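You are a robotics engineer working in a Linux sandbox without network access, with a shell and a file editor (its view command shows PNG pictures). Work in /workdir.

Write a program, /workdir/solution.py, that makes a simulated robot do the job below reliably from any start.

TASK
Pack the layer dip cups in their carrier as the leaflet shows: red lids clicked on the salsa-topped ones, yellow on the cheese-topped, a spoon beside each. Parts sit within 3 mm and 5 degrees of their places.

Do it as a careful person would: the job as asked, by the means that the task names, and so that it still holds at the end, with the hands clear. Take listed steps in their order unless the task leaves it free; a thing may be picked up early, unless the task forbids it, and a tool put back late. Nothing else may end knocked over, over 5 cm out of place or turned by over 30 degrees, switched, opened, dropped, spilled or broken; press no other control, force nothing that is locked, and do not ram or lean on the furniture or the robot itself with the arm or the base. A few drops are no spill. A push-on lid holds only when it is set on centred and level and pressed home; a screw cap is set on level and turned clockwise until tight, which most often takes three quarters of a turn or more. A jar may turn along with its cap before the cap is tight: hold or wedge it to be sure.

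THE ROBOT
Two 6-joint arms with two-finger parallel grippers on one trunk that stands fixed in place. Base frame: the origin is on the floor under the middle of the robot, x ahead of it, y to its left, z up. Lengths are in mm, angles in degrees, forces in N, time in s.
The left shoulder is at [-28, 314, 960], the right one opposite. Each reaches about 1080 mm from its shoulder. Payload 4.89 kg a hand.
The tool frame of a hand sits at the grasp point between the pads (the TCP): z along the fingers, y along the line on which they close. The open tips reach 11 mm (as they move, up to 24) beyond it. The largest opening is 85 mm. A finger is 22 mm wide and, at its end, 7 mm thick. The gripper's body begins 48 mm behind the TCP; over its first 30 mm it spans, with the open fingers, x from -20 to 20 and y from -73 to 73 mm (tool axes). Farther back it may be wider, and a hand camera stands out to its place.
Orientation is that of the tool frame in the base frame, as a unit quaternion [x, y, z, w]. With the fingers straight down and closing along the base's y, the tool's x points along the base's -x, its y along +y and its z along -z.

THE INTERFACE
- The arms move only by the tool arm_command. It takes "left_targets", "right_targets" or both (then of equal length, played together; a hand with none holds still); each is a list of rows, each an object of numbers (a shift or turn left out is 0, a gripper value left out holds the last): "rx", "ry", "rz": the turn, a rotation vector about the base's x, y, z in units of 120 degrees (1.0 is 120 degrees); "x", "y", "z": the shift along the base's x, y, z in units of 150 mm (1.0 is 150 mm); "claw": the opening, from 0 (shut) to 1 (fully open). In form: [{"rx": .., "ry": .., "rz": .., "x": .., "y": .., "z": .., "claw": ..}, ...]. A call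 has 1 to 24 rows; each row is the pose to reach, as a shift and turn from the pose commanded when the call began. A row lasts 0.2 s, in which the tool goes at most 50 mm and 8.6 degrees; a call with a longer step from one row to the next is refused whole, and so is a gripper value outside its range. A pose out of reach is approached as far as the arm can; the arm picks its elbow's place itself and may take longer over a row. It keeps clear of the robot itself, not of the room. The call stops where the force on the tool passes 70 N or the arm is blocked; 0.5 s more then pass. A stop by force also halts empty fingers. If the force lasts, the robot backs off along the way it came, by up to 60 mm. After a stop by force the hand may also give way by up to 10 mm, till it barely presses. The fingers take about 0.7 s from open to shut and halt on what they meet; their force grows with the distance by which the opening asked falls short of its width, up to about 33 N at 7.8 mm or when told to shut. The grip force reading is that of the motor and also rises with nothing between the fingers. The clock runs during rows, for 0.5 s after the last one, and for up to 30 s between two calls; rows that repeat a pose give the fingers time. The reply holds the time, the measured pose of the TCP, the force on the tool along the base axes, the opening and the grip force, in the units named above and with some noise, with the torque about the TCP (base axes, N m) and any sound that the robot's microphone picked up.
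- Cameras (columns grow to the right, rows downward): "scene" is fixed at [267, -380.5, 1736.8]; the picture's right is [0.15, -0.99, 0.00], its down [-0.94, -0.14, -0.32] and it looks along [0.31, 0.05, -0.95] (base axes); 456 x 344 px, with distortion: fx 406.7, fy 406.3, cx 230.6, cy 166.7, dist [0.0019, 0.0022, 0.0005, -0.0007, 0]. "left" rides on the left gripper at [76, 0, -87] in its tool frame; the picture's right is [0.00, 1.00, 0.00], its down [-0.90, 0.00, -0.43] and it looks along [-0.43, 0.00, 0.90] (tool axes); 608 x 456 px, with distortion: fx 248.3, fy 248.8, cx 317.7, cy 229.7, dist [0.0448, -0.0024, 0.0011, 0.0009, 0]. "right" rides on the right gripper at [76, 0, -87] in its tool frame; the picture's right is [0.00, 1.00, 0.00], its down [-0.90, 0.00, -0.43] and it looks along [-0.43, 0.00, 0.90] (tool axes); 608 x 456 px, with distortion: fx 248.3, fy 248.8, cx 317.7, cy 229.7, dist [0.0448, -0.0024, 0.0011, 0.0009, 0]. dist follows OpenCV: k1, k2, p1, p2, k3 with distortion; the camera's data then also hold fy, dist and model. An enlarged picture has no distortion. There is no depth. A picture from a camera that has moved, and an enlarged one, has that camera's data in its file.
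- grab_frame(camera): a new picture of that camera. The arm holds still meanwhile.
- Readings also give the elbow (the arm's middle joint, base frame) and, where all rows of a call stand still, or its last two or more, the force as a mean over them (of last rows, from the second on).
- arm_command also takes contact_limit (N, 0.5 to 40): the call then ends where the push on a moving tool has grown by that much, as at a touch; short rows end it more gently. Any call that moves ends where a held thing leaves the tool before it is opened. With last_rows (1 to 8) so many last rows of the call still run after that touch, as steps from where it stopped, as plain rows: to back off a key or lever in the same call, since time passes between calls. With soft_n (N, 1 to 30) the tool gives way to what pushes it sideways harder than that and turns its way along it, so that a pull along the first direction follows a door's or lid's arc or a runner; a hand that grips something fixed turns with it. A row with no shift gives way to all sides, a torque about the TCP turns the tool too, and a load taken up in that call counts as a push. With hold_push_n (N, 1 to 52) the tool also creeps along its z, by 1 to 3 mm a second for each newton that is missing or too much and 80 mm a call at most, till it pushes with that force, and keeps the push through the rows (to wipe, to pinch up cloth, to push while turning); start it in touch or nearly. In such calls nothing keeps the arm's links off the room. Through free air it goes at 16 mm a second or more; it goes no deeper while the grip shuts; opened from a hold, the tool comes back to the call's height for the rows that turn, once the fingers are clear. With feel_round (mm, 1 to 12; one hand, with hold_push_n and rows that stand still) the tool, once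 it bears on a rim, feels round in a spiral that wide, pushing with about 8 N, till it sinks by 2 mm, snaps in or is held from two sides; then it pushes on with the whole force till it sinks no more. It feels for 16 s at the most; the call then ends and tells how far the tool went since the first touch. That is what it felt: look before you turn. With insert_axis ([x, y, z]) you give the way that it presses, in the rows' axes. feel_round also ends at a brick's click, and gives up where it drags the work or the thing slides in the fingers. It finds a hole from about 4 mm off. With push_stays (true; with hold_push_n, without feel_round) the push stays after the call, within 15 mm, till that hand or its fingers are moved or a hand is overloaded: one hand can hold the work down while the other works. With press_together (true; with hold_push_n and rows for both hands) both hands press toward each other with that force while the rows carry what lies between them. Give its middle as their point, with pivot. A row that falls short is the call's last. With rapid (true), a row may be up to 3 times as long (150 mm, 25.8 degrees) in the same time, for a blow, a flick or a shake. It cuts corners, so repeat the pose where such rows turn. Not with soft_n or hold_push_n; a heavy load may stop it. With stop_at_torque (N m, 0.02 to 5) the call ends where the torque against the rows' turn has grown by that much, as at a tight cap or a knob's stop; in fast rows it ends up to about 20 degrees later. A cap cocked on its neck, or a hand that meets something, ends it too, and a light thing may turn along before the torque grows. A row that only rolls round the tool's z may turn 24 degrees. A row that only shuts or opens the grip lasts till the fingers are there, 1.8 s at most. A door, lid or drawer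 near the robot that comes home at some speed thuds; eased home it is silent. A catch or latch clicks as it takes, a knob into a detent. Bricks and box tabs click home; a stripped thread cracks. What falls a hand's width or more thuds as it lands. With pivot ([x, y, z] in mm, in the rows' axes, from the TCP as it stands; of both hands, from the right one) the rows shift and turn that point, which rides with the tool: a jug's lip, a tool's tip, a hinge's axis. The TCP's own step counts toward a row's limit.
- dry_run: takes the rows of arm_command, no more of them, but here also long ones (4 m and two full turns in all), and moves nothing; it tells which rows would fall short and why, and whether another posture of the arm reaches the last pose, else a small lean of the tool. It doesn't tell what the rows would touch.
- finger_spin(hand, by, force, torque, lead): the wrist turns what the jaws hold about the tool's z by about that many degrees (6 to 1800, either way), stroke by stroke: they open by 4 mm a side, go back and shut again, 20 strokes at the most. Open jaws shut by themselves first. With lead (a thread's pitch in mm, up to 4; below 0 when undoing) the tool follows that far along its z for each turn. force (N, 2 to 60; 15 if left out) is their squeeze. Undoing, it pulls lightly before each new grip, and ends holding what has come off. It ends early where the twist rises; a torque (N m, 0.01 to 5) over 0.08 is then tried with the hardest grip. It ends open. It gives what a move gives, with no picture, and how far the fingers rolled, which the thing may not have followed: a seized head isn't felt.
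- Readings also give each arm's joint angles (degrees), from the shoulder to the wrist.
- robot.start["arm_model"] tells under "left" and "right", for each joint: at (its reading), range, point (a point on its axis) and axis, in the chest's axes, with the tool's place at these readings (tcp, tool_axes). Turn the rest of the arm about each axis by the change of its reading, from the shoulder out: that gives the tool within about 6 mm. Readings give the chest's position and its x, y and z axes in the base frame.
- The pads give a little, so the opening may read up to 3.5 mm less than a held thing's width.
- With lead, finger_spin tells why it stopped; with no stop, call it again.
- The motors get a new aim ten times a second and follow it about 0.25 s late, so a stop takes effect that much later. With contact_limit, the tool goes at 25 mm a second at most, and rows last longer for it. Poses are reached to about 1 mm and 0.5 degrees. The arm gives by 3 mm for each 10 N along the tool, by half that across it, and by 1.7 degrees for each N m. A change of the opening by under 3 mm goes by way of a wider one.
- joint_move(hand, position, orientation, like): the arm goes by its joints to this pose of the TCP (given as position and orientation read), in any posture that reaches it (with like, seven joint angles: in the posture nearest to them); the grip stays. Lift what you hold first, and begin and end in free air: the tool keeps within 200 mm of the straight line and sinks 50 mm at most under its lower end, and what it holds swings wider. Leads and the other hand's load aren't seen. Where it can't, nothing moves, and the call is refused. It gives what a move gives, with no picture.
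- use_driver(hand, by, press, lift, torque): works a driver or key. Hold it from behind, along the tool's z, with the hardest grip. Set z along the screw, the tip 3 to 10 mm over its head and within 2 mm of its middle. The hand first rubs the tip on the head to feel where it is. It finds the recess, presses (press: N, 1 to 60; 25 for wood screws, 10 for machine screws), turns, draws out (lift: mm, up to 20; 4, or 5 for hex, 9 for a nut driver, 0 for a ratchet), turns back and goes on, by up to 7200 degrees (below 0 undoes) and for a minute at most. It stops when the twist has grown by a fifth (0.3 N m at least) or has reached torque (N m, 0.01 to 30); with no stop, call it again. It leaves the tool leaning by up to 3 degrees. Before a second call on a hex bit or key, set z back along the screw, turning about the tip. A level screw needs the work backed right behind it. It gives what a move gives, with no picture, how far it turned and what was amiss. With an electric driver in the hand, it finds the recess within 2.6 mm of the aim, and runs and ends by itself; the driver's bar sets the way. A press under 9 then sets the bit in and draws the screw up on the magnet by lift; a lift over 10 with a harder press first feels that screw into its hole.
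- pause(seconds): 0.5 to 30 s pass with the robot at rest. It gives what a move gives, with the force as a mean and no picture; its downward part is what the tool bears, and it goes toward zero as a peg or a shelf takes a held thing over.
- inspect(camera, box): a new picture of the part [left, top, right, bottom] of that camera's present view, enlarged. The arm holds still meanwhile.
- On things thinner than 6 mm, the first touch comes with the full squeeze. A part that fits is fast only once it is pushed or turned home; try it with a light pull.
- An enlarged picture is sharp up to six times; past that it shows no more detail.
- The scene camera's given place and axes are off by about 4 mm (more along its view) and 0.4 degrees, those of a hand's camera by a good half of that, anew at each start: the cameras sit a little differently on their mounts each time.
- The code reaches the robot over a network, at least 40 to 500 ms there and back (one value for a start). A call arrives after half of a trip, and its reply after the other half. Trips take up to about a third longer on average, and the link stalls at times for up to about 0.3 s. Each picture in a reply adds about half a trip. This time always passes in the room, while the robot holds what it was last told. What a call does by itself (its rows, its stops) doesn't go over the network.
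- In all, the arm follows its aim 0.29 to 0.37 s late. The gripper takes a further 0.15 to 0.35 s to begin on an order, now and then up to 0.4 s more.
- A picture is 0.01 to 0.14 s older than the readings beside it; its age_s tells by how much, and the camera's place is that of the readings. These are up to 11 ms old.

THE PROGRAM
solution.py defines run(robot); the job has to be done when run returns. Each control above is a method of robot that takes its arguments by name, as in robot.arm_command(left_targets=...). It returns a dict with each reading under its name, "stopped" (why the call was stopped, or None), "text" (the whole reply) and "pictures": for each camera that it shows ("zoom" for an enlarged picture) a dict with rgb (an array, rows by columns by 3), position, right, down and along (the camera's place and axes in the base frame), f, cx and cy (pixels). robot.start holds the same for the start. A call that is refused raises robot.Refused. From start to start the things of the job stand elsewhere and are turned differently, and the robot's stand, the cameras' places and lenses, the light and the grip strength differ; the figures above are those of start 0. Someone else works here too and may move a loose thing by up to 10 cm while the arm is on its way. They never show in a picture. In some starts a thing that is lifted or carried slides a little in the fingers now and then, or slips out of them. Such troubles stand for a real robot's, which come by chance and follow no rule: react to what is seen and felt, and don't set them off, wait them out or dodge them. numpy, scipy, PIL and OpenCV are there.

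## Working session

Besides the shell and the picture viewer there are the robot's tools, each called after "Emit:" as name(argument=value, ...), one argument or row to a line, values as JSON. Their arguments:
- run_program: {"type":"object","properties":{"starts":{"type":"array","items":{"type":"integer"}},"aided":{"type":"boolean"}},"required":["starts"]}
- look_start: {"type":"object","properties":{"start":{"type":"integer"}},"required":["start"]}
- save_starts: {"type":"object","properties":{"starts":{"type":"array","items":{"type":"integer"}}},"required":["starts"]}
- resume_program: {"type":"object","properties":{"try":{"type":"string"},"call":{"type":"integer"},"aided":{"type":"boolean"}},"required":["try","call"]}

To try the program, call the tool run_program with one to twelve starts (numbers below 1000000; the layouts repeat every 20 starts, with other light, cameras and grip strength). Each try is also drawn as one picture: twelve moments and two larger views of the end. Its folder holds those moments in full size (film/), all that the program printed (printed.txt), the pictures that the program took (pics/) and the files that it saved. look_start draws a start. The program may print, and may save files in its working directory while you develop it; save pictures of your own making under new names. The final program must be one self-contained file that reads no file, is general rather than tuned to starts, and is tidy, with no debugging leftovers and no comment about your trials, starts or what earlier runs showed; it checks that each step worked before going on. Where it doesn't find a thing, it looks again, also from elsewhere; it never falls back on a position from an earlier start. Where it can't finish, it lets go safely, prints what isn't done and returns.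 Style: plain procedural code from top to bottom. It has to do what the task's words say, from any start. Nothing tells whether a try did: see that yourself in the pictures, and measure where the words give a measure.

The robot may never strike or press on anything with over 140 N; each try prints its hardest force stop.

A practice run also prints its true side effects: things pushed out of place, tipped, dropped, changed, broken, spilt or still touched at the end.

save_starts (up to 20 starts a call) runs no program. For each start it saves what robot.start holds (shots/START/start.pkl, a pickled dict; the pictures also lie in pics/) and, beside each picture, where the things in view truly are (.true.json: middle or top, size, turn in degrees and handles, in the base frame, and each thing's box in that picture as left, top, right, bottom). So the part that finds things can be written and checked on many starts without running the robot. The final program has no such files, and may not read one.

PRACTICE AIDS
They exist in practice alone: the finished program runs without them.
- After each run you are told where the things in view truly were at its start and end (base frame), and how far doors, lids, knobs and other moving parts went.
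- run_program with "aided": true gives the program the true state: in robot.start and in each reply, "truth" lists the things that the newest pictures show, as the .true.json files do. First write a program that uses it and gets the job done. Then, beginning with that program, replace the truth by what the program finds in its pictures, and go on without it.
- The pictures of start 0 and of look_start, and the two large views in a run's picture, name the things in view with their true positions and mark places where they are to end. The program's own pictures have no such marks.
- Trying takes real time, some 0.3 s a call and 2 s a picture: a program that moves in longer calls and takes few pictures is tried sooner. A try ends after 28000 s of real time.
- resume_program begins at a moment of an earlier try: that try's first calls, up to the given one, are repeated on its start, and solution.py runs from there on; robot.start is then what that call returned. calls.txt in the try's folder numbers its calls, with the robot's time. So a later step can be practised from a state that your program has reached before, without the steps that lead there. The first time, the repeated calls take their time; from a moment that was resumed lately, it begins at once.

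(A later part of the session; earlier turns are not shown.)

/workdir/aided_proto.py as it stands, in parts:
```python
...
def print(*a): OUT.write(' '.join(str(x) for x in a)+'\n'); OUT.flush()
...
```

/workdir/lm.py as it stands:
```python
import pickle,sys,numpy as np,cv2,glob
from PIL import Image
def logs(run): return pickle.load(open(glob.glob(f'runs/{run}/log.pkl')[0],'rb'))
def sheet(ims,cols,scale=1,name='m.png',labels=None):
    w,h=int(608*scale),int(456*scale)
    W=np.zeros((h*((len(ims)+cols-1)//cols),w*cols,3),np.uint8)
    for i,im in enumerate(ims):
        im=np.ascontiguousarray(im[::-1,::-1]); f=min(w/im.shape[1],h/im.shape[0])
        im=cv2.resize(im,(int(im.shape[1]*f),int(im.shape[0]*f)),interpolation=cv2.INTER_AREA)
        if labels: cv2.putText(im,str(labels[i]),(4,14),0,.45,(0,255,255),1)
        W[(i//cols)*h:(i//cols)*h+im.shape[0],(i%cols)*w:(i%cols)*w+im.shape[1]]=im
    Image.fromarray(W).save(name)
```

Emit:
run_program(
  starts=[3,4,5,6,10,11,12,14,16,17,18,7],
  aided=true,
)

```text
start 3: the program ran to its end; ended at 801 s after 457 calls; force stops 0; side effects: none; picture: runs/013_start3/film.png
truly, at the start (base frame, mm): cup carrier middle [683.0, -254.0, 756.0], turned -99.0 degrees; hot dip cup middle [791.0, -50.0, 774.0], turned -92.0 degrees; tasting spoon middle [522.0, -185.0, 793.0], turned -120.0 degrees; hot dip cup middle [479.0, -44.0, 774.0], turned -39.0 degrees; tasting spoon middle [503.0, -218.0, 793.0], turned -120.0 degrees; mild dip cup middle [700.0, -35.0, 774.0], turned 35.0 degrees; tasting spoon middle [484.0, -252.0, 793.0], turned -120.0 degrees; mild dip cup middle [568.0, -13.0, 774.0], turned 94.0 degrees; tasting spoon middle [466.0, -285.0, 793.0], turned -120.0 degrees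; red cup lid middle [660.0, -507.0, 747.0], turned -140.0 degrees; red cup lid middle [569.0, -439.0, 747.0], turned 82.0 degrees; yellow cup lid middle [467.0, -492.0, 747.0], turned 62.0 degrees; yellow cup lid middle [760.0, -453.0, 747.0], turned 84.0 degrees; auger middle [665.0, 45.0, 839.0], turned -90.0 degrees; auger bearing middle [580.0, 60.0, 757.0], turned -90.0 degrees; spoon rest middle [495.0, -233.0, 752.0], turned -120.0 degrees
truly, at the end (base frame, mm): cup carrier middle [684.0, -254.0, 756.0], turned -99.0 degrees; hot dip cup middle [652.0, -208.0, 778.0], turned -116.0 degrees; tasting spoon middle [738.0, -166.0, 793.0], turned -99.0 degrees; hot dip cup middle [729.0, -220.0, 778.0], turned -32.0 degrees; tasting spoon middle [662.0, -151.0, 793.0], turned -99.0 degrees; mild dip cup middle [793.0, -20.0, 763.0], turned -8.0 degrees; tasting spoon middle [708.0, -357.0, 793.0], turned -99.0 degrees; mild dip cup middle [716.0, -299.0, 778.0], turned -20.0 degrees; tasting spoon middle [631.0, -342.0, 793.0], turned -99.0 degrees; red cup lid middle [652.0, -208.0, 811.0], turned -178.0 degrees; red cup lid middle [729.0, -220.0, 811.0], turned 58.0 degrees; yellow cup lid middle [467.0, -492.0, 747.0], turned 62.0 degrees; yellow cup lid middle [716.0, -299.0, 811.0], turned 37.0 degrees; small fountain tier middle [501.0, 405.0, 755.0], turned -90.0 degrees; thumb nut middle [515.0, 210.0, 751.0], turned -90.0 degrees; thumb nut middle [515.0, 148.0, 751.0], turned -90.0 degrees
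Not done: a cheese cup is not in its place, as no cheese cup is to be seen.
Not done: a yellow lid has no cup to go on.
CHECK BAD worst 77.6 tilt 3 [('mild dip cup', [793.0, -20.0, 763.0], 85), ('mild dip cup', 40.0, -39.0), ('yellow cup lid', 40.0, -39.0)]

start 4: the program ran to its end; ended at 642 s after 398 calls; force stops 0; side effects: none; picture: runs/013_start4/film.png
truly, at the start (base frame, mm): cup carrier middle [645.0, -288.0, 756.0], turned -100.0 degrees; hot dip cup middle [711.0, -103.0, 774.0], turned -78.0 degrees; tasting spoon middle [417.0, -201.0, 793.0], turned -87.0 degrees; hot dip cup middle [436.0, -127.0, 774.0], turned -73.0 degrees; tasting spoon middle [419.0, -239.0, 793.0], turned -87.0 degrees; mild dip cup middle [635.0, -86.0, 774.0], turned 0.0 degrees; tasting spoon middle [421.0, -277.0, 793.0], turned -87.0 degrees; mild dip cup middle [519.0, -96.0, 774.0], turned 75.0 degrees; tasting spoon middle [424.0, -315.0, 793.0], turned -87.0 degrees; red cup lid middle [633.0, -466.0, 747.0], turned -87.0 degrees; red cup lid middle [527.0, -535.0, 747.0], turned 22.0 degrees; yellow cup lid middle [475.0, -439.0, 747.0], turned 120.0 degrees; yellow cup lid middle [658.0, -560.0, 747.0], turned -63.0 degrees; auger middle [615.0, -5.0, 839.0], turned -90.0 degrees; auger bearing middle [530.0, 10.0, 757.0], turned -90.0 degrees; auger rest middle [615.0, -5.0, 754.0], turned -90.0 degrees
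truly, at the end (base frame, mm): cup carrier middle [646.0, -288.0, 756.0], turned -100.0 degrees; hot dip cup middle [614.0, -242.0, 778.0], turned -89.0 degrees; tasting spoon middle [701.0, -198.0, 793.0], turned -100.0 degrees; hot dip cup middle [692.0, -256.0, 778.0], turned -68.0 degrees; tasting spoon middle [624.0, -185.0, 793.0], turned -100.0 degrees; mild dip cup middle [678.0, -335.0, 778.0], turned -40.0 degrees; tasting spoon middle [667.0, -392.0, 793.0], turned -100.0 degrees; mild dip cup middle [601.0, -322.0, 778.0], turned 79.0 degrees; tasting spoon middle [590.0, -378.0, 793.0], turned -100.0 degrees; red cup lid middle [692.0, -256.0, 811.0], turned -97.0 degrees; red cup lid middle [614.0, -242.0, 811.0], turned -3.0 degrees; yellow cup lid middle [678.0, -335.0, 811.0], turned 125.0 degrees; yellow cup lid middle [601.0, -322.0, 811.0], turned -88.0 degrees; small fountain tier middle [451.0, 355.0, 755.0], turned -90.0 degrees; medium fountain tier middle [520.0, 467.0, 756.0], turned -90.0 degrees; thumb nut middle [465.0, 160.0, 751.0], turned -90.0 degrees
CHECK ok worst 1.8 tilt 2 []

start 5: the program ran to its end; ended at 597 s after 390 calls; force stops 0; side effects: none; picture: runs/013_start5/film.png
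truly, at the start (base frame, mm): cup carrier middle [585.0, -235.0, 756.0], turned -90.0 degrees; hot dip cup middle [655.0, -33.0, 774.0], turned -78.0 degrees; tasting spoon middle [406.0, -163.0, 793.0], turned -97.0 degrees; hot dip cup middle [388.0, -6.0, 774.0], turned 37.0 degrees; tasting spoon middle [402.0, -201.0, 793.0], turned -97.0 degrees; mild dip cup middle [573.0, -52.0, 774.0], turned -18.0 degrees; tasting spoon middle [397.0, -238.0, 793.0], turned -97.0 degrees; mild dip cup middle [480.0, -61.0, 774.0], turned 60.0 degrees; tasting spoon middle [393.0, -276.0, 793.0], turned -97.0 degrees; red cup lid middle [564.0, -455.0, 747.0], turned -97.0 degrees; red cup lid middle [471.0, -489.0, 747.0], turned -6.0 degrees; yellow cup lid middle [382.0, -449.0, 747.0], turned -109.0 degrees; yellow cup lid middle [660.0, -428.0, 747.0], turned -102.0 degrees; auger middle [565.0, 45.0, 839.0], turned -90.0 degrees; auger bearing middle [480.0, 60.0, 757.0], turned -90.0 degrees; auger rest middle [565.0, 45.0, 754.0], turned -90.0 degrees
truly, at the end (base frame, mm): cup carrier middle [585.0, -235.0, 756.0], turned -90.0 degrees; hot dip cup middle [545.0, -194.0, 778.0], turned -138.0 degrees; tasting spoon middle [624.0, -139.0, 793.0], turned -89.0 degrees; hot dip cup middle [624.0, -195.0, 778.0], turned 37.0 degrees; tasting spoon middle [546.0, -139.0, 793.0], turned -90.0 degrees; mild dip cup middle [624.0, -275.0, 778.0], turned -18.0 degrees; tasting spoon middle [624.0, -333.0, 793.0], turned -90.0 degrees; mild dip cup middle [546.0, -274.0, 778.0], turned 75.0 degrees; tasting spoon middle [546.0, -333.0, 793.0], turned -90.0 degrees; red cup lid middle [624.0, -195.0, 811.0], turned -82.0 degrees; red cup lid middle [545.0, -194.0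, 811.0], turned -52.0 degrees; yellow cup lid middle [546.0, -274.0, 811.0], turned -108.0 degrees; yellow cup lid middle [624.0, -275.0, 811.0], turned -102.0 degrees; small fountain tier middle [401.0, 405.0, 755.0], turned -90.0 degrees; fountain base middle [552.0, 295.0, 789.0], turned -90.0 degrees; thumb nut middle [415.0, 210.0, 751.0], turned -90.0 degrees
CHECK ok worst 1.4 tilt 3 []

start 6: the program ran to its end; ended at 686 s after 417 calls; force stops 0; side effects: none; picture: runs/013_start6/film.png
truly, at the start (base frame, mm): cup carrier middle [608.0, -296.0, 756.0], turned -89.0 degrees; hot dip cup middle [658.0, -114.0, 774.0], turned -105.0 degrees; tasting spoon middle [450.0, -202.0, 793.0], turned -83.0 degrees; hot dip cup middle [365.0, -49.0, 774.0], turned -144.0 degrees; tasting spoon middle [454.0, -239.0, 793.0], turned -83.0 degrees; mild dip cup middle [578.0, -123.0, 774.0], turned 16.0 degrees; tasting spoon middle [459.0, -277.0, 793.0], turned -83.0 degrees; mild dip cup middle [456.0, -84.0, 774.0], turned 54.0 degrees; tasting spoon middle [464.0, -315.0, 793.0], turned -83.0 degrees; red cup lid middle [550.0, -549.0, 747.0], turned 112.0 degrees; red cup lid middle [421.0, -399.0, 747.0], turned 80.0 degrees; yellow cup lid middle [391.0, -557.0, 747.0], turned -131.0 degrees; yellow cup lid middle [654.0, -484.0, 747.0], turned -89.0 degrees; auger middle [565.0, -5.0, 839.0], turned -90.0 degrees; auger bearing middle [480.0, 10.0, 757.0], turned -90.0 degrees; heat knob middle [405.0, 30.0, 749.0], turned -90.0 degrees
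truly, at the end (base frame, mm): cup carrier middle [609.0, -296.0, 756.0], turned -89.0 degrees; hot dip cup middle [570.0, -256.0, 778.0], turned -104.0 degrees; tasting spoon middle [645.0, -199.0, 793.0], turned -89.0 degrees; hot dip cup middle [647.0, -255.0, 778.0], turned -142.0 degrees; tasting spoon middle [569.0, -200.0, 793.0], turned -92.0 degrees; mild dip cup middle [649.0, -335.0, 778.0], turned 32.0 degrees; tasting spoon middle [649.0, -393.0, 793.0], turned -89.0 degrees; mild dip cup middle [570.0, -336.0, 778.0], turned 71.0 degrees; tasting spoon middle [572.0, -394.0, 793.0], turned -89.0 degrees; red cup lid middle [570.0, -256.0, 811.0], turned 68.0 degrees; red cup lid middle [647.0, -255.0, 811.0], turned 93.0 degrees; yellow cup lid middle [570.0, -336.0, 811.0], turned -39.0 degrees; yellow cup lid middle [649.0, -335.0, 811.0], turned -88.0 degrees; small fountain tier middle [401.0, 355.0, 755.0], turned -90.0 degrees; fountain base middle [553.0, 245.0, 789.0], turned -90.0 degrees; medium fountain tier middle [470.0, 467.0, 756.0], turned -90.0 degrees
CHECK ok worst 1.5 tilt 2 []

start 10: the program ran to its end; ended at 617 s after 404 calls; force stops 0; side effects: none; picture: runs/013_start10/film.png
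truly, at the start (base frame, mm): cup carrier middle [593.0, -234.0, 756.0], turned -81.0 degrees; hot dip cup middle [660.0, -65.0, 774.0], turned -91.0 degrees; tasting spoon middle [375.0, -167.0, 793.0], turned -82.0 degrees; hot dip cup middle [398.0, -68.0, 774.0], turned -158.0 degrees; tasting spoon middle [380.0, -205.0, 793.0], turned -82.0 degrees; mild dip cup middle [576.0, -65.0, 774.0], turned 3.0 degrees; tasting spoon middle [386.0, -242.0, 793.0], turned -82.0 degrees; mild dip cup middle [496.0, -52.0, 774.0], turned 137.0 degrees; tasting spoon middle [391.0, -280.0, 793.0], turned -82.0 degrees; red cup lid middle [688.0, -412.0, 747.0], turned 82.0 degrees; red cup lid middle [470.0, -481.0, 747.0], turned 103.0 degrees; yellow cup lid middle [397.0, -373.0, 747.0], turned 95.0 degrees; yellow cup lid middle [635.0, -511.0, 747.0], turned 27.0 degrees; auger middle [565.0, 45.0, 839.0], turned -90.0 degrees; auger bearing middle [480.0, 60.0, 757.0], turned -90.0 degrees; auger rest middle [565.0, 45.0, 754.0], turned -90.0 degrees
truly, at the end (base frame, mm): cup carrier middle [593.0, -235.0, 756.0], turned -81.0 degrees; hot dip cup middle [548.0, -202.0, 778.0], turned -82.0 degrees; tasting spoon middle [616.0, -133.0, 793.0], turned -82.0 degrees; hot dip cup middle [625.0, -190.0, 778.0], turned -138.0 degrees; tasting spoon middle [540.0, -145.0, 793.0], turned -81.0 degrees; mild dip cup middle [637.0, -269.0, 778.0], turned 26.0 degrees; tasting spoon middle [647.0, -326.0, 793.0], turned -82.0 degrees; mild dip cup middle [560.0, -280.0, 778.0], turned 161.0 degrees; tasting spoon middle [569.0, -338.0, 793.0], turned -81.0 degrees; red cup lid middle [625.0, -190.0, 811.0], turned 76.0 degrees; red cup lid middle [548.0, -202.0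, 811.0], turned 81.0 degrees; yellow cup lid middle [637.0, -269.0, 811.0], turned 118.0 degrees; yellow cup lid middle [560.0, -280.0, 811.0], turned -69.0 degrees; small fountain tier middle [401.0, 405.0, 755.0], turned -90.0 degrees; fountain base middle [552.0, 295.0, 789.0], turned -90.0 degrees; thumb nut middle [415.0, 210.0, 751.0], turned -90.0 degrees
CHECK ok worst 1.3 tilt 2 []

start 11: the program ran to its end; ended at 771 s after 395 calls; force stops 0; side effects: none; picture: runs/013_start11/film.png
truly, at the start (base frame, mm): cup carrier middle [685.0, -255.0, 756.0], turned -90.0 degrees; hot dip cup middle [757.0, -74.0, 774.0], turned -90.0 degrees; tasting spoon middle [492.0, -197.0, 793.0], turned -91.0 degrees; hot dip cup middle [489.0, -102.0, 774.0], turned -87.0 degrees; tasting spoon middle [492.0, -235.0, 793.0], turned -91.0 degrees; mild dip cup middle [662.0, -89.0, 774.0], turned -17.0 degrees; tasting spoon middle [491.0, -273.0, 793.0], turned -91.0 degrees; mild dip cup middle [571.0, -68.0, 774.0], turned 46.0 degrees; tasting spoon middle [490.0, -311.0, 793.0], turned -91.0 degrees; red cup lid middle [624.0, -435.0, 747.0], turned 81.0 degrees; red cup lid middle [502.0, -397.0, 747.0], turned -86.0 degrees; yellow cup lid middle [612.0, -528.0, 747.0], turned 122.0 degrees; yellow cup lid middle [737.0, -470.0, 747.0], turned -113.0 degrees; auger middle [665.0, 45.0, 839.0], turned -90.0 degrees; spoon rest middle [491.0, -251.0, 752.0], turned -91.0 degrees; auger bearing middle [580.0, 60.0, 757.0], turned -90.0 degrees
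truly, at the end (base frame, mm): cup carrier middle [685.0, -256.0, 756.0], turned -90.0 degrees; hot dip cup middle [645.0, -216.0, 778.0], turned -74.0 degrees; tasting spoon middle [723.0, -160.0, 793.0], turned -90.0 degrees; hot dip cup middle [724.0, -216.0, 778.0], turned -87.0 degrees; tasting spoon middle [646.0, -160.0, 793.0], turned -90.0 degrees; mild dip cup middle [725.0, -296.0, 778.0], turned -1.0 degrees; tasting spoon middle [724.0, -353.0, 793.0], turned -89.0 degrees; mild dip cup middle [646.0, -297.0, 778.0], turned 61.0 degrees; tasting spoon middle [647.0, -354.0, 793.0], turned -90.0 degrees; red cup lid middle [724.0, -216.0, 811.0], turned 66.0 degrees; red cup lid middle [645.0, -216.0, 811.0], turned -85.0 degrees; yellow cup lid middle [646.0, -297.0, 811.0], turned 93.0 degrees; yellow cup lid middle [725.0, -296.0, 811.0], turned -127.0 degrees; small fountain tier middle [501.0, 405.0, 755.0], turned -90.0 degrees; thumb nut middle [515.0, 210.0, 751.0], turned -90.0 degrees; thumb nut middle [515.0, 148.0, 751.0], turned -90.0 degrees
CHECK ok worst 1.4 tilt 3 []

start 12: the program ran to its end; ended at 639 s after 406 calls; force stops 0; side effects: none; picture: runs/013_start12/film.png
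truly, at the start (base frame, mm): cup carrier middle [619.0, -324.0, 756.0], turned -88.0 degrees; hot dip cup middle [695.0, -77.0, 774.0], turned -88.0 degrees; tasting spoon middle [492.0, -246.0, 793.0], turned -100.0 degrees; hot dip cup middle [429.0, -160.0, 774.0], turned -110.0 degrees; tasting spoon middle [485.0, -283.0, 793.0], turned -100.0 degrees; mild dip cup middle [659.0, -158.0, 774.0], turned -1.0 degrees; tasting spoon middle [479.0, -321.0, 793.0], turned -100.0 degrees; mild dip cup middle [515.0, -117.0, 774.0], turned 67.0 degrees; tasting spoon middle [472.0, -358.0, 793.0], turned -100.0 degrees; red cup lid middle [620.0, -514.0, 747.0], turned 179.0 degrees; red cup lid middle [523.0, -559.0, 747.0], turned 2.0 degrees; yellow cup lid middle [438.0, -485.0, 747.0], turned 106.0 degrees; yellow cup lid middle [707.0, -578.0, 747.0], turned -127.0 degrees; auger middle [615.0, -5.0, 839.0], turned -90.0 degrees; auger bearing middle [530.0, 10.0, 757.0], turned -90.0 degrees; auger rest middle [615.0, -5.0, 754.0], turned -90.0 degrees
truly, at the end (base frame, mm): cup carrier middle [620.0, -324.0, 756.0], turned -88.0 degrees; hot dip cup middle [580.0, -286.0, 778.0], turned -131.0 degrees; tasting spoon middle [656.0, -227.0, 793.0], turned -88.0 degrees; hot dip cup middle [658.0, -283.0, 778.0], turned -108.0 degrees; tasting spoon middle [578.0, -230.0, 793.0], turned -88.0 degrees; mild dip cup middle [661.0, -362.0, 778.0], turned 16.0 degrees; tasting spoon middle [662.0, -421.0, 793.0], turned -88.0 degrees; mild dip cup middle [582.0, -366.0, 778.0], turned 86.0 degrees; tasting spoon middle [584.0, -423.0, 793.0], turned -88.0 degrees; red cup lid middle [658.0, -283.0, 811.0], turned 151.0 degrees; red cup lid middle [580.0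, -286.0, 811.0], turned -47.0 degrees; yellow cup lid middle [661.0, -362.0, 811.0], turned 123.0 degrees; yellow cup lid middle [582.0, -366.0, 811.0], turned -155.0 degrees; small fountain tier middle [451.0, 355.0, 755.0], turned -90.0 degrees; medium fountain tier middle [520.0, 467.0, 756.0], turned -90.0 degrees; fountain base middle [602.0, 245.0, 789.0], turned -90.0 degrees
CHECK ok worst 1.6 tilt 3 []

start 14: the program ran to its end; ended at 593 s after 385 calls; force stops 0; side effects: none; picture: runs/013_start14/film.png
truly, at the start (base frame, mm): cup carrier middle [755.0, -328.0, 756.0], turned -91.0 degrees; hot dip cup middle [805.0, -150.0, 774.0], turned -134.0 degrees; tasting spoon middle [609.0, -301.0, 793.0], turned -113.0 degrees; hot dip cup middle [549.0, -140.0, 774.0], turned -172.0 degrees; tasting spoon middle [594.0, -336.0, 793.0], turned -113.0 degrees; mild dip cup middle [711.0, -136.0, 774.0], turned -9.0 degrees; tasting spoon middle [579.0, -371.0, 793.0], turned -113.0 degrees; mild dip cup middle [630.0, -161.0, 774.0], turned 60.0 degrees; tasting spoon middle [564.0, -406.0, 793.0], turned -113.0 degrees; red cup lid middle [728.0, -494.0, 747.0], turned -80.0 degrees; red cup lid middle [599.0, -547.0, 747.0], turned 84.0 degrees; yellow cup lid middle [512.0, -519.0, 747.0], turned -82.0 degrees; yellow cup lid middle [793.0, -579.0, 747.0], turned -12.0 degrees; auger middle [715.0, -55.0, 839.0], turned -90.0 degrees; heat knob middle [555.0, -20.0, 749.0], turned -90.0 degrees; auger bearing middle [630.0, -40.0, 757.0], turned -90.0 degrees
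truly, at the end (base frame, mm): cup carrier middle [756.0, -328.0, 756.0], turned -91.0 degrees; hot dip cup middle [718.0, -288.0, 778.0], turned -151.0 degrees; tasting spoon middle [798.0, -233.0, 793.0], turned -91.0 degrees; hot dip cup middle [797.0, -289.0, 778.0], turned -174.0 degrees; tasting spoon middle [720.0, -232.0, 793.0], turned -91.0 degrees; mild dip cup middle [795.0, -370.0, 778.0], turned 4.0 degrees; tasting spoon middle [792.0, -427.0, 793.0], turned -91.0 degrees; mild dip cup middle [717.0, -368.0, 778.0], turned 74.0 degrees; tasting spoon middle [715.0, -425.0, 793.0], turned -91.0 degrees; red cup lid middle [797.0, -289.0, 811.0], turned -96.0 degrees; red cup lid middle [718.0, -288.0, 811.0], turned 82.0 degrees; yellow cup lid middle [717.0, -368.0, 811.0], turned -68.0 degrees; yellow cup lid middle [795.0, -370.0, 811.0], turned 61.0 degrees; small fountain tier middle [551.0, 305.0, 755.0], turned -90.0 degrees; medium fountain tier middle [620.0, 417.0, 756.0], turned -90.0 degrees; auger middle [715.0, -55.0, 839.0], turned -90.0 degrees
CHECK ok worst 2.1 tilt 2 []

start 16: the program ran to its end; ended at 750 s after 365 calls; force stops 0; side effects: none; picture: runs/013_start16/film.png
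truly, at the start (base frame, mm): cup carrier middle [735.0, -242.0, 756.0], turned -93.0 degrees; hot dip cup middle [820.0, -46.0, 774.0], turned -54.0 degrees; tasting spoon middle [519.0, -182.0, 793.0], turned -91.0 degrees; hot dip cup middle [545.0, -32.0, 774.0], turned -143.0 degrees; tasting spoon middle [519.0, -220.0, 793.0], turned -91.0 degrees; mild dip cup middle [594.0, -160.0, 774.0], turned 115.0 degrees; tasting spoon middle [518.0, -258.0, 793.0], turned -91.0 degrees; mild dip cup middle [722.0, -67.0, 774.0], turned 173.0 degrees; tasting spoon middle [517.0, -296.0, 793.0], turned -91.0 degrees; red cup lid middle [721.0, -490.0, 747.0], turned 122.0 degrees; red cup lid middle [617.0, -457.0, 747.0], turned -98.0 degrees; yellow cup lid middle [511.0, -412.0, 747.0], turned 35.0 degrees; yellow cup lid middle [824.0, -499.0, 747.0], turned -27.0 degrees; auger middle [715.0, 45.0, 839.0], turned -90.0 degrees; auger bearing middle [630.0, 60.0, 757.0], turned -90.0 degrees; heat knob middle [555.0, 80.0, 749.0], turned -90.0 degrees
truly, at the end (base frame, mm): cup carrier middle [735.0, -242.0, 756.0], turned -93.0 degrees; hot dip cup middle [698.0, -201.0, 778.0], turned -87.0 degrees; tasting spoon middle [779.0, -148.0, 793.0], turned -92.0 degrees; hot dip cup middle [776.0, -204.0, 778.0], turned -145.0 degrees; tasting spoon middle [701.0, -144.0, 793.0], turned -93.0 degrees; mild dip cup middle [772.0, -284.0, 778.0], turned 127.0 degrees; tasting spoon middle [770.0, -342.0, 793.0], turned -93.0 degrees; mild dip cup middle [695.0, -280.0, 778.0], turned -175.0 degrees; tasting spoon middle [692.0, -338.0, 793.0], turned -92.0 degrees; red cup lid middle [698.0, -201.0, 811.0], turned 90.0 degrees; red cup lid middle [776.0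, -204.0, 811.0], turned -115.0 degrees; yellow cup lid middle [772.0, -284.0, 811.0], turned 48.0 degrees; yellow cup lid middle [695.0, -280.0, 811.0], turned 31.0 degrees; small fountain tier middle [551.0, 405.0, 755.0], turned -90.0 degrees; thumb nut middle [565.0, 210.0, 751.0], turned -90.0 degrees; thumb nut middle [565.0, 148.0, 751.0], turned -90.0 degrees
CHECK ok worst 1.6 tilt 1 []

start 17: the program ran to its end; ended at 612 s after 384 calls; force stops 0; side effects: none; picture: runs/013_start17/film.png
truly, at the start (base frame, mm): cup carrier middle [738.0, -247.0, 756.0], turned -89.0 degrees; hot dip cup middle [797.0, -79.0, 774.0], turned -92.0 degrees; tasting spoon middle [527.0, -198.0, 793.0], turned -70.0 degrees; hot dip cup middle [541.0, -27.0, 774.0], turned -21.0 degrees; tasting spoon middle [540.0, -233.0, 793.0], turned -70.0 degrees; mild dip cup middle [718.0, -68.0, 774.0], turned 4.0 degrees; tasting spoon middle [553.0, -269.0, 793.0], turned -70.0 degrees; mild dip cup middle [529.0, -124.0, 774.0], turned 177.0 degrees; tasting spoon middle [566.0, -305.0, 793.0], turned -70.0 degrees; red cup lid middle [732.0, -418.0, 747.0], turned 17.0 degrees; red cup lid middle [541.0, -407.0, 747.0], turned -154.0 degrees; yellow cup lid middle [584.0, -508.0, 747.0], turned 26.0 degrees; yellow cup lid middle [875.0, -458.0, 747.0], turned -69.0 degrees; auger middle [715.0, 45.0, 839.0], turned -90.0 degrees; heat knob middle [555.0, 80.0, 749.0], turned -90.0 degrees; auger bearing middle [630.0, 60.0, 757.0], turned -90.0 degrees
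truly, at the end (base frame, mm): cup carrier middle [739.0, -247.0, 756.0], turned -89.0 degrees; hot dip cup middle [700.0, -208.0, 778.0], turned -91.0 degrees; tasting spoon middle [777.0, -150.0, 793.0], turned -89.0 degrees; hot dip cup middle [778.0, -207.0, 778.0], turned -20.0 degrees; tasting spoon middle [699.0, -152.0, 793.0], turned -89.0 degrees; mild dip cup middle [780.0, -287.0, 778.0], turned 20.0 degrees; tasting spoon middle [781.0, -345.0, 793.0], turned -89.0 degrees; mild dip cup middle [702.0, -288.0, 778.0], turned -165.0 degrees; tasting spoon middle [702.0, -345.0, 793.0], turned -89.0 degrees; red cup lid middle [778.0, -207.0, 811.0], turned -12.0 degrees; red cup lid middle [700.0, -208.0, 811.0], turned -138.0 degrees; yellow cup lid middle [702.0, -288.0, 811.0], turned 11.0 degrees; yellow cup lid middle [780.0, -287.0, 811.0], turned 23.0 degrees; small fountain tier middle [551.0, 405.0, 755.0], turned -90.0 degrees; thumb nut middle [565.0, 210.0, 751.0], turned -90.0 degrees; spoon rest middle [544.0, -247.0, 752.0], turned -70.0 degrees
CHECK ok worst 2.1 tilt 3 []

start 18: the program ran to its end; ended at 671 s after 395 calls; force stops 0; side effects: none; picture: runs/013_start18/film.png
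truly, at the start (base frame, mm): cup carrier middle [698.0, -250.0, 756.0], turned -93.0 degrees; hot dip cup middle [697.0, -75.0, 774.0], turned -123.0 degrees; tasting spoon middle [557.0, -203.0, 793.0], turned -94.0 degrees; hot dip cup middle [432.0, -10.0, 774.0], turned 59.0 degrees; tasting spoon middle [555.0, -240.0, 793.0], turned -94.0 degrees; mild dip cup middle [608.0, -56.0, 774.0], turned 170.0 degrees; tasting spoon middle [552.0, -278.0, 793.0], turned -94.0 degrees; mild dip cup middle [487.0, -102.0, 774.0], turned -16.0 degrees; tasting spoon middle [550.0, -316.0, 793.0], turned -94.0 degrees; red cup lid middle [657.0, -512.0, 747.0], turned 120.0 degrees; red cup lid middle [552.0, -504.0, 747.0], turned -19.0 degrees; yellow cup lid middle [488.0, -395.0, 747.0], turned 166.0 degrees; yellow cup lid middle [638.0, -426.0, 747.0], turned -92.0 degrees; auger middle [665.0, 45.0, 839.0], turned -90.0 degrees; fountain tower middle [760.0, 90.0, 824.0], turned -90.0 degrees; auger bearing middle [580.0, 60.0, 757.0], turned -90.0 degrees
truly, at the end (base frame, mm): cup carrier middle [700.0, -250.0, 756.0], turned -94.0 degrees; hot dip cup middle [664.0, -208.0, 778.0], turned -126.0 degrees; tasting spoon middle [745.0, -154.0, 793.0], turned -94.0 degrees; hot dip cup middle [742.0, -213.0, 778.0], turned 25.0 degrees; tasting spoon middle [667.0, -149.0, 793.0], turned -94.0 degrees; mild dip cup middle [737.0, -292.0, 778.0], turned -179.0 degrees; tasting spoon middle [732.0, -351.0, 793.0], turned -94.0 degrees; mild dip cup middle [659.0, -288.0, 778.0], turned -4.0 degrees; tasting spoon middle [655.0, -345.0, 793.0], turned -93.0 degrees; red cup lid middle [742.0, -213.0, 811.0], turned -168.0 degrees; red cup lid middle [664.0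, -208.0, 811.0], turned -53.0 degrees; yellow cup lid middle [659.0, -288.0, 811.0], turned 177.0 degrees; yellow cup lid middle [737.0, -292.0, 811.0], turned -96.0 degrees; small fountain tier middle [501.0, 405.0, 755.0], turned -90.0 degrees; thumb nut middle [515.0, 210.0, 751.0], turned -90.0 degrees; thumb nut middle [515.0, 148.0, 751.0], turned -90.0 degrees
CHECK ok worst 2.1 tilt 3 []

start 7: the program ran to its end; ended at 668 s after 447 calls; force stops 0; side effects: none; picture: runs/013_start7/film.png
truly, at the start (base frame, mm): cup carrier middle [568.0, -343.0, 756.0], turned -90.0 degrees; hot dip cup middle [643.0, -124.0, 774.0], turned -86.0 degrees; tasting spoon middle [429.0, -280.0, 793.0], turned -81.0 degrees; hot dip cup middle [388.0, -166.0, 774.0], turned -23.0 degrees; tasting spoon middle [434.0, -317.0, 793.0], turned -81.0 degrees; mild dip cup middle [564.0, -170.0, 774.0], turned -9.0 degrees; tasting spoon middle [440.0, -355.0, 793.0], turned -81.0 degrees; mild dip cup middle [474.0, -144.0, 774.0], turned 82.0 degrees; tasting spoon middle [446.0, -392.0, 793.0], turned -81.0 degrees; red cup lid middle [553.0, -602.0, 747.0], turned 126.0 degrees; red cup lid middle [422.0, -498.0, 747.0], turned -3.0 degrees; yellow cup lid middle [391.0, -611.0, 747.0], turned -28.0 degrees; yellow cup lid middle [776.0, -500.0, 747.0], turned -15.0 degrees; auger middle [565.0, -55.0, 839.0], turned -90.0 degrees; fountain tower middle [660.0, -10.0, 824.0], turned -90.0 degrees; fountain crown middle [535.0, 30.0, 753.0], turned -90.0 degrees
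truly, at the end (base frame, mm): cup carrier middle [569.0, -343.0, 756.0], turned -90.0 degrees; hot dip cup middle [530.0, -302.0, 778.0], turned -115.0 degrees; tasting spoon middle [609.0, -247.0, 793.0], turned -90.0 degrees; hot dip cup middle [609.0, -303.0, 778.0], turned -23.0 degrees; tasting spoon middle [530.0, -244.0, 793.0], turned -90.0 degrees; mild dip cup middle [608.0, -383.0, 778.0], turned 6.0 degrees; tasting spoon middle [609.0, -441.0, 793.0], turned -90.0 degrees; mild dip cup middle [530.0, -384.0, 778.0], turned 97.0 degrees; tasting spoon middle [530.0, -441.0, 793.0], turned -90.0 degrees; red cup lid middle [530.0, -302.0, 811.0], turned 96.0 degrees; red cup lid middle [609.0, -303.0, 811.0], turned 12.0 degrees; yellow cup lid middle [530.0, -384.0, 811.0], turned 54.0 degrees; yellow cup lid middle [608.0, -383.0, 811.0], turned -45.0 degrees; small fountain tier middle [401.0, 305.0, 755.0], turned -90.0 degrees; medium fountain tier middle [470.0, 417.0, 756.0], turned -90.0 degrees; fountain base middle [553.0, 195.0, 789.0], turned -90.0 degrees
CHECK ok worst 2.0 tilt 3 []
```

```bash
cd /workdir; python ev.py 013
```

```text
013_start3 #3@169 F2 | #3@169 F1 | #3@192  row 6 : the held thing left the tool; the  | #3@195 STUCK stopped in row 6 (right hand): the held thing left the | #3@195 not holding, gap 0.1 at [771.0, -79.3, 951.1] | #4@243 survey | #4@287 STUCK no cheese cup is to be seen | #7@421  row 5 : the held thing left the tool; the  | #7@426 F2 gap 74.6 | #7@426 F1 | #7@432 F2 | #7@432 F1 | #7@456 not holding, gap 46.9 at [772.5, -431.1, 810.8] | #7@459 F2 gap 74.9 | ... | #11@800 CHECK BAD worst 77.6 tilt 3 
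013_start4 #11@547 rim | #11@564 feel | #11@564 the right tool went since the first touch: [0.2, -0.6, -0.2] [0.6 | #12@641 CHECK ok worst 1.8 tilt 2 []
013_start5 #6@274 F2 | #6@274 F1 | #12@596 CHECK ok worst 1.4 tilt 3 []
013_start6 #5@246 F2 | #5@246 F1 | #10@538 rim | #11@607 feel | #11@607 the right tool went since the first touch: [0.2, 0.2, -27.0] [0.9 | #11@607  row 2 : it sank and bears again, or is hel | #12@661 rim | #12@685 CHECK ok worst 1.5 tilt 2 []
013_start7 #10@480 rim | #10@499 feel | #10@499 the right tool went since the first touch: [0.3, 0.2, -27.1] [-0. | #10@499  row 2 : it sank and bears again, or is hel | #12@581 not holding, gap 0.0 at [444.3, -389.2, 876.6] | #12@582 F2 gap 21.8 | #12@582 F1 | #12@623 rim | #12@638 feel | #12@638 the right tool went since the first touch: [0.1, -0.5, -0.1] [0.8 | #12@668 CHECK ok worst 2.0 tilt 3 []
013_start10 #1@53 F2 | #1@53 F1 | #1@58 F2 | #1@58 F1 | #12@590 rim | #12@616 CHECK ok worst 1.3 tilt 2 []
013_start11 #10@612 rim | #12@770 CHECK ok worst 1.4 tilt 3 []
013_start12 #1@70 HELD tilt0 [0.1, 0.6, -2.9] pic25 | #4@200 HELD tilt3 [0.0, 0.6, -2.9] pic40 | #5@245 HELD tilt0 [-1.4, -0.5, -3.0] pic45 | #7@357 ERR yellow lid [-0.0, 0.3, -2.7] pic56 | #8@391 HELD tilt2 [-1.9, -0.7, -2.6] pic60 | #9@437 HELD tilt1 [0.1, 0.7, -2.7] pic67 | #9@440 HELD tilt1 [0.0, 1.3, -2.7] pic68 | #9@447 rim | #10@506 HELD tilt1 [0.1, 1.1, -2.7] pic77 | #10@508 HELD tilt1 [0.1, 1.5, -3.1] pic78 | #11@556 HELD tilt1 [0.2, 1.1, -3.3] pic86 | #11@566 rim | #12@639 CHECK ok worst 1.6 tilt 3 []
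013_start14 #10@467 rim | #10@482 feel | #10@482 the right tool went since the first touch: [0.5, -0.1, -27.1] [-0 | #10@482  row 2 : it sank and bears again, or is hel | #12@570 rim | #12@592 CHECK ok worst 2.1 tilt 2 []
013_start16 #12@748 CHECK ok worst 1.6 tilt 1 []
013_start17 #4@182 F2 | #4@182 F1 | #11@536 rim | #12@612 CHECK ok worst 2.1 tilt 3 []
013_start18 #9@450 rim | #11@578 feel | #11@578 the right tool went since the first touch: [-0.8, -0.2, -0.3] [3. | #12@670 CHECK ok worst 2.1 tilt 3 []
```

```bash
cd /workdir; awk '$1>=408 && $1<=500' runs/013_start3/out.txt | grep -v "settle\|choose\|-> " | cut -c1-135 | head -44; echo; for s in 3 4 5 6 7 10 11 12 14 16 17 18; do echo $s $(grep -o "counter.*" runs/013_start$s/out.txt | head -1 | cut -c1-70) $(grep "fit carrier" runs/013_start$s/out.txt | sed -n 2p | grep -o "err.*true"); done
```

```text
 417.4       fit yellow lid <[ 759.8 -452.5  740.7] h0 l0.0> share 0.91 err [-0.2  0.5  0.7] truetilt 0 pic93
 419.5     take yellow lid <[ 759.8 -452.5  740.7] h75 l0.0>
 421.9       NOTE stopped in row 5 (right hand): the held thing left the tool; the commanded pose is now the measured one [-0.2, -0.1, 
 426.5   fetch_round yellow lid
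 426.5     close_in yellow lid <[ 759.8 -448.   765.5] h90 l24.0> 74
 432.3       fit yellow lid <[ 761.4 -451.1  740.7] h0 l0.0> share 0.04 err [-14.6 -17.1   0.7] truetilt 0 pic94
 432.3       fit yellow lid <[ 775.9 -433.3  740.7] h0 l0.0> share 0.94 err [-0.1  0.7  0.7] truetilt 0 pic95
 432.3   fetch_round yellow lid
 432.3     close_in yellow lid <[ 774.8 -431.3  764.6] h120 l12.0> 74
 438.1       fit yellow lid <[ 774.9 -433.1  740.7] h0 l0.0> share 1.00 err [-1.1  0.9  0.7] truetilt 0 pic96
 450.3       fit yellow lid <[ 775.2 -433.   740.7] h0 l0.0> share 0.94 err [-0.8  1.   0.7] truetilt 0 pic97
 452.4     take yellow lid <[ 775.2 -433.   740.7] h120 l0.0>
 456.8       NOTE not holding, gap 46.9 at [772.5, -431.1, 810.8]
 459.2   fetch_round yellow lid
 459.2     close_in yellow lid <[ 774.  -431.   764.6] h120 l12.0> 74
 464.7       fit yellow lid <[ 775.5 -433.2  740.7] h0 l0.0> share 0.13 err [ 7.5 -9.2  0.7] truetilt 0 pic98
 468.2       fit yellow lid <[ 767.3 -423.2  740.7] h0 l0.0> share 0.65 err [-0.7  0.8  0.7] truetilt 0 pic99
 468.2   fetch_round yellow lid
 468.2     close_in yellow lid <[ 767.3 -420.8  764.6] h90 l12.0> 74
 473.1       fit yellow lid <[ 767.4 -423.1  740.7] h0 l0.0> share 1.00 err [-0.6  0.9  0.7] truetilt 0 pic100
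 485.2       fit yellow lid <[ 767.6 -423.4  740.7] h0 l0.0> share 0.95 err [-0.4  0.6  0.7] truetilt 0 pic101
 487.3     take yellow lid <[ 767.6 -423.4  740.7] h90 l0.0>
 491.6   seat_lid <[40.2 39.2 32. ] h0 l0.0>
 497.2     fit carrier <[ 683.  -253.6  772.7] h-99 l0.0> share 1.00 err [0.  0.4 0.7] truetilt 0 dyaw -0 pic102

3 counter 740.7450250884017 cam [ 0.6 -3.2 -0.1] err [-0.4 0.2 0.7] true
4 counter 739.9155047100677 cam [ 1.7 1.3 -0.8] err [ 0. 0.6 -0.1] true
5 counter 740.3899077345834 cam [-1.5 0. 4.2] err [-0.1 -0.7 0.4] true
6 counter 740.356359009519 cam [-1.2 -1.5 -0.5] err [-0.6 0.3 0.4] true
7 counter 740.2624564530529 cam [ 1.3 -0. -3.1] err [0.1 1. 0.3] true
10 counter 739.9837977013258 cam [-2.9 -1.9 -3.5] err [-0.1 -0.7 -0. ] true
11 counter 740.2371182154836 cam [ 4.5 -0.6 0.3] err [-0. -0.4 0.2] true
12 counter 737.7528120350012 cam [-0.5 2.3 2.8] err [ 0.6 0.6 -2.2] true
14 counter 739.7941863477276 cam [ 0.5 0.2 -2.6] err [ 1. 0.2 -0.2] true
16 counter 740.0336577601767 cam [ 1.3 -2.7 3.2] err [ 0.5 -0.2 0. ] true
17 counter 739.8603012847691 cam [-0.6 2.2 -1.8] err [ 0.4 1.2 -0.1] true
18 counter 740.3699224317028 cam [-0.8 1. -5.2] err [0.8 0.8 0.4] true
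```

```bash
cd /workdir; for x in "5 274" "6 246" "10 53" "10 58" "17 182" "3 169"; do set -- $x; grep -B5 -m1 -E "^ *$2\.[0-9] +-> False" runs/013_start$1/out.txt | grep "fit\|NOTE" | cut -c1-130; echo; done; awk '$1>=525 && $1<=580' runs/013_start4/out.txt | grep -v "choose\|-> " | cut -c1-135 | head -30
```

```text
 260.1       fit red lid <[ 471.5 -488.8  740.4] h0 l0.0> share 1.00 err [0.5 0.2 0.4] truetilt 0 pic47
 270.9       fit red lid <[ 471.5 -488.8  740.4] h0 l0.0> share 0.00 err [47.5 37.2  0.4] truetilt 0 pic48
 274.2       fit red lid <[ 423.7 -526.8  740.4] h0 l0.0> share 1.00 err [-0.3 -0.8  0.4] truetilt 0 pic49
 274.2       fit yellow lid <[ 381.6 -450.8  740.4] h0 l0.0> share 0.43 err [-0.4 -1.8  0.4] truetilt 0 pic49

 242.8       fit red lid <[ 421.1 -398.4  740.4] h0 l0.0> share 0.00 err [ 43.1 -82.4   0.4] truetilt 0 pic43
 246.5       fit red lid <[ 377.9 -315.8  740.4] h0 l0.0> share 0.72 err [-0.1  0.2  0.4] truetilt 0 pic44
 246.5       fit red lid <[ 550.5 -548.6  740.4] h0 l0.0> share 0.89 err [0.5 0.4 0.4] truetilt 0 pic44
 246.5       fit yellow lid <[ 391.5 -556.5  740.4] h0 l0.0> share 0.97 err [0.5 0.5 0.4] truetilt 0 pic44
 246.5       fit rack <[ 455.8 -255.9  764.4] h-83 l0.0> share 0.96 err [-1.2  0.1  0.4] truetilt 0 dyaw 0 pic44

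  48.5       NOTE stopped in row 5 (right hand): the force on the tool changed by as much as was asked; the commanded pose now lie
  53.0       fit salsa cup <[ 437.2 -118.7  740. ] h0 l0.0> share 1.00 err [ 0.2 -0.7 -0. ] truetilt 0 pic23
  53.0       fit cheese cup <[497.1 -52.5 740. ] h0 l0.0> share 0.90 err [ 1.1 -0.5 -0. ] truetilt 0 pic23
  53.0       fit rack <[ 382.4 -221.8  764. ] h-82 l0.0> share 0.86  pic23

  58.8       fit salsa cup <[397.9 -67.9 740. ] h-0 l0.0> share 0.04 err [-39.1  50.1  -0. ] truetilt 0 pic24
  58.8       fit salsa cup <[ 436.7 -118.   740. ] h-0 l0.0> share 0.97 err [-0.3  0.  -0. ] truetilt 0 pic25
  58.8       fit cheese cup <[496.8 -51.4 740. ] h0 l0.0> share 0.96 err [ 0.8  0.6 -0. ] truetilt 0 pic25
  58.8       fit rack <[ 381.9 -221.3  764. ] h-82 l0.0> share 0.90  pic25

 169.2       fit cheese cup <[ 530.  -123.2  739.9] h0 l0.0> share 0.83 err [ 1.   0.8 -0.1] truetilt 0 pic37
 178.8       fit cheese cup <[ 528.3 -124.2  739.9] h0 l0.0> share 0.03 err [-70.7 -64.2  -0.1] truetilt 0 pic38
 182.1       fit cheese cup <[599.6 -59.4 739.9] h0 l0.0> share 0.90 err [ 0.6  0.6 -0.1] truetilt 0 pic39
 182.1       fit rack <[ 545.4 -248.6  763.9] h-70 l0.0> share 0.91 err [ 0.4  0.4 -0.1] truetilt 0 dyaw -0 pic39

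 155.1       fit cheese cup <[699.9 -34.8 740.7] h0 l0.0> share 0.89 err [-0.1  0.2  0.7] truetilt 0 pic32
 165.8       fit cheese cup <[699.8 -34.2 740.7] h0 l0.0> share 0.03 err [-71.2  44.8   0.7] truetilt 0 pic33
 169.9       fit cheese cup <[770.4 -79.4 740.7] h-0 l0.0> share 1.00 err [-0.6 -0.4  0.7] truetilt 0 pic34
 169.9       fit cheese cup <[567.  -12.1 740.7] h-0 l0.0> share 0.92 err [-1.   0.9  0.7] truetilt 0 pic34

 525.1   seat_spoon <[ 97.  39. -28.] h0 l0.0>
 530.0     fit carrier <[ 645.7 -287.3  771.9] h-100 l0.0> share 0.96 err [ 0.7  0.7 -0.1] truetilt 0 dyaw 0 pic82
 534.1     held [-0.   1.1 87.7] [-0.1 -0.6 90.2] gap 3.0 err [0.1 0.8 0. ] truetilt 1 dyaw -1 pic83
 537.5     settle miss [-0.3 -0.5  0.4]
 537.5     held [ 0.   1.1 87.5] [-0.1 -0.6 90.3] gap 3.0 err [-0.1  0.6  0.7] truetilt 1 dyaw -1 pic84
 537.5     fit carrier <[ 645.5 -287.4  771.9] h-100 l0.0> share 1.00 err [ 0.5  0.6 -0.1] truetilt 0 dyaw 0 pic84
 546.0     settle miss [-0.5  0.9  0.5]
 546.0     NOTE stopped in row 5 (right hand): the force on the tool changed by as much as was asked; the commanded pose now lies on th
 547.7     lower 27.18
 548.9     held [ 0.3  1.  86.9] [-0.1 -0.5 90.3] gap 3.0 err [0.1 0.8 0.3] truetilt 1 dyaw -1 pic85
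 548.9     fit carrier <[ 645.9 -287.4  771.9] h-100 l0.0> share 1.00 err [ 0.9  0.6 -0.1] truetilt 0 dyaw 0 pic85
 551.6     settle miss [-0.   0.   0.4]
 551.6     NOTE stopped in row 4 (right hand): the force on the tool changed by as much as was asked; the commanded pose now lies on th
 553.1     lower 27.95
 554.3     held [ 0.3  1.1 86.9] [-0.1 -0.6 90.4] gap 3.0 err [0.2 1.6 1.2] truetilt 1 dyaw -1 pic86
 554.3     fit carrier <[ 645.9 -287.5  771.9] h-100 l0.0> share 1.00 err [ 0.9  0.5 -0.1] truetilt 0 dyaw 0 pic86
 562.9     settle miss [-0.5 -0.1 -0. ]
 562.9     NOTE stopped in row 5 (right hand): the force on the tool changed by as much as was asked; the commanded pose now lies on th
 564.6     lower 27.91
 564.6     feel_in 5
 564.6       NOTE the right tool went since the first touch: [0.2, -0.6, -0.2] [0.6, 3.8, 5.4]
```

```bash
cd /workdir; awk '$1>=570 && $1<=584' runs/013_start7/out.txt | cut -c1-135; head -3 runs/013_start7/calls.txt; grep -n -E " (57[5-9]|58[0-3])\.[0-9]" runs/013_start7/calls.txt | cut -c1-200; python - <<'E'
from lm import *
L,m=logs('013_start3')
ids=[35,36,41,42,44,47,51,54,57,61,64,67]
print(len(L))
import re
sheet([L[i]['pic']['rgb'] for i in range(40,76,3)],4,.6,labels=list(range(40,76,3)))
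E
```

```text
 575.8       fit rack <[ 437.1 -333.1  764.3] h-81 l0.0> share 0.99 err [0.1 0.9 0.3] truetilt 0 dyaw -0 pic91
 578.2       settle miss [ 0.4  0.1 -0.5]
 578.2     -> True
 578.2     take spoon <[ 445.7 -389.4  744.3] h-81 l0.0>
 581.3       NOTE not holding, gap 0.0 at [444.3, -389.2, 876.6]
 582.8     -> False gap 21.8
 582.8   -> False
 582.8   fetch_spoon
 582.8     choose <[ 437.1 -333.1  864.3] h9 l0.0>
1 1.1 s arm_command
2 4.1 s arm_command
3 6.7 s arm_command
384:384 575.8 s arm_command
385:385 575.8 s inspect
386:386 577.1 s arm_command
387:387 578.2 s arm_command
388:388 579.5 s arm_command
389:389 581.3 s arm_command
390:390 582.8 s arm_command
391:391 582.9 s dry_run
140
```

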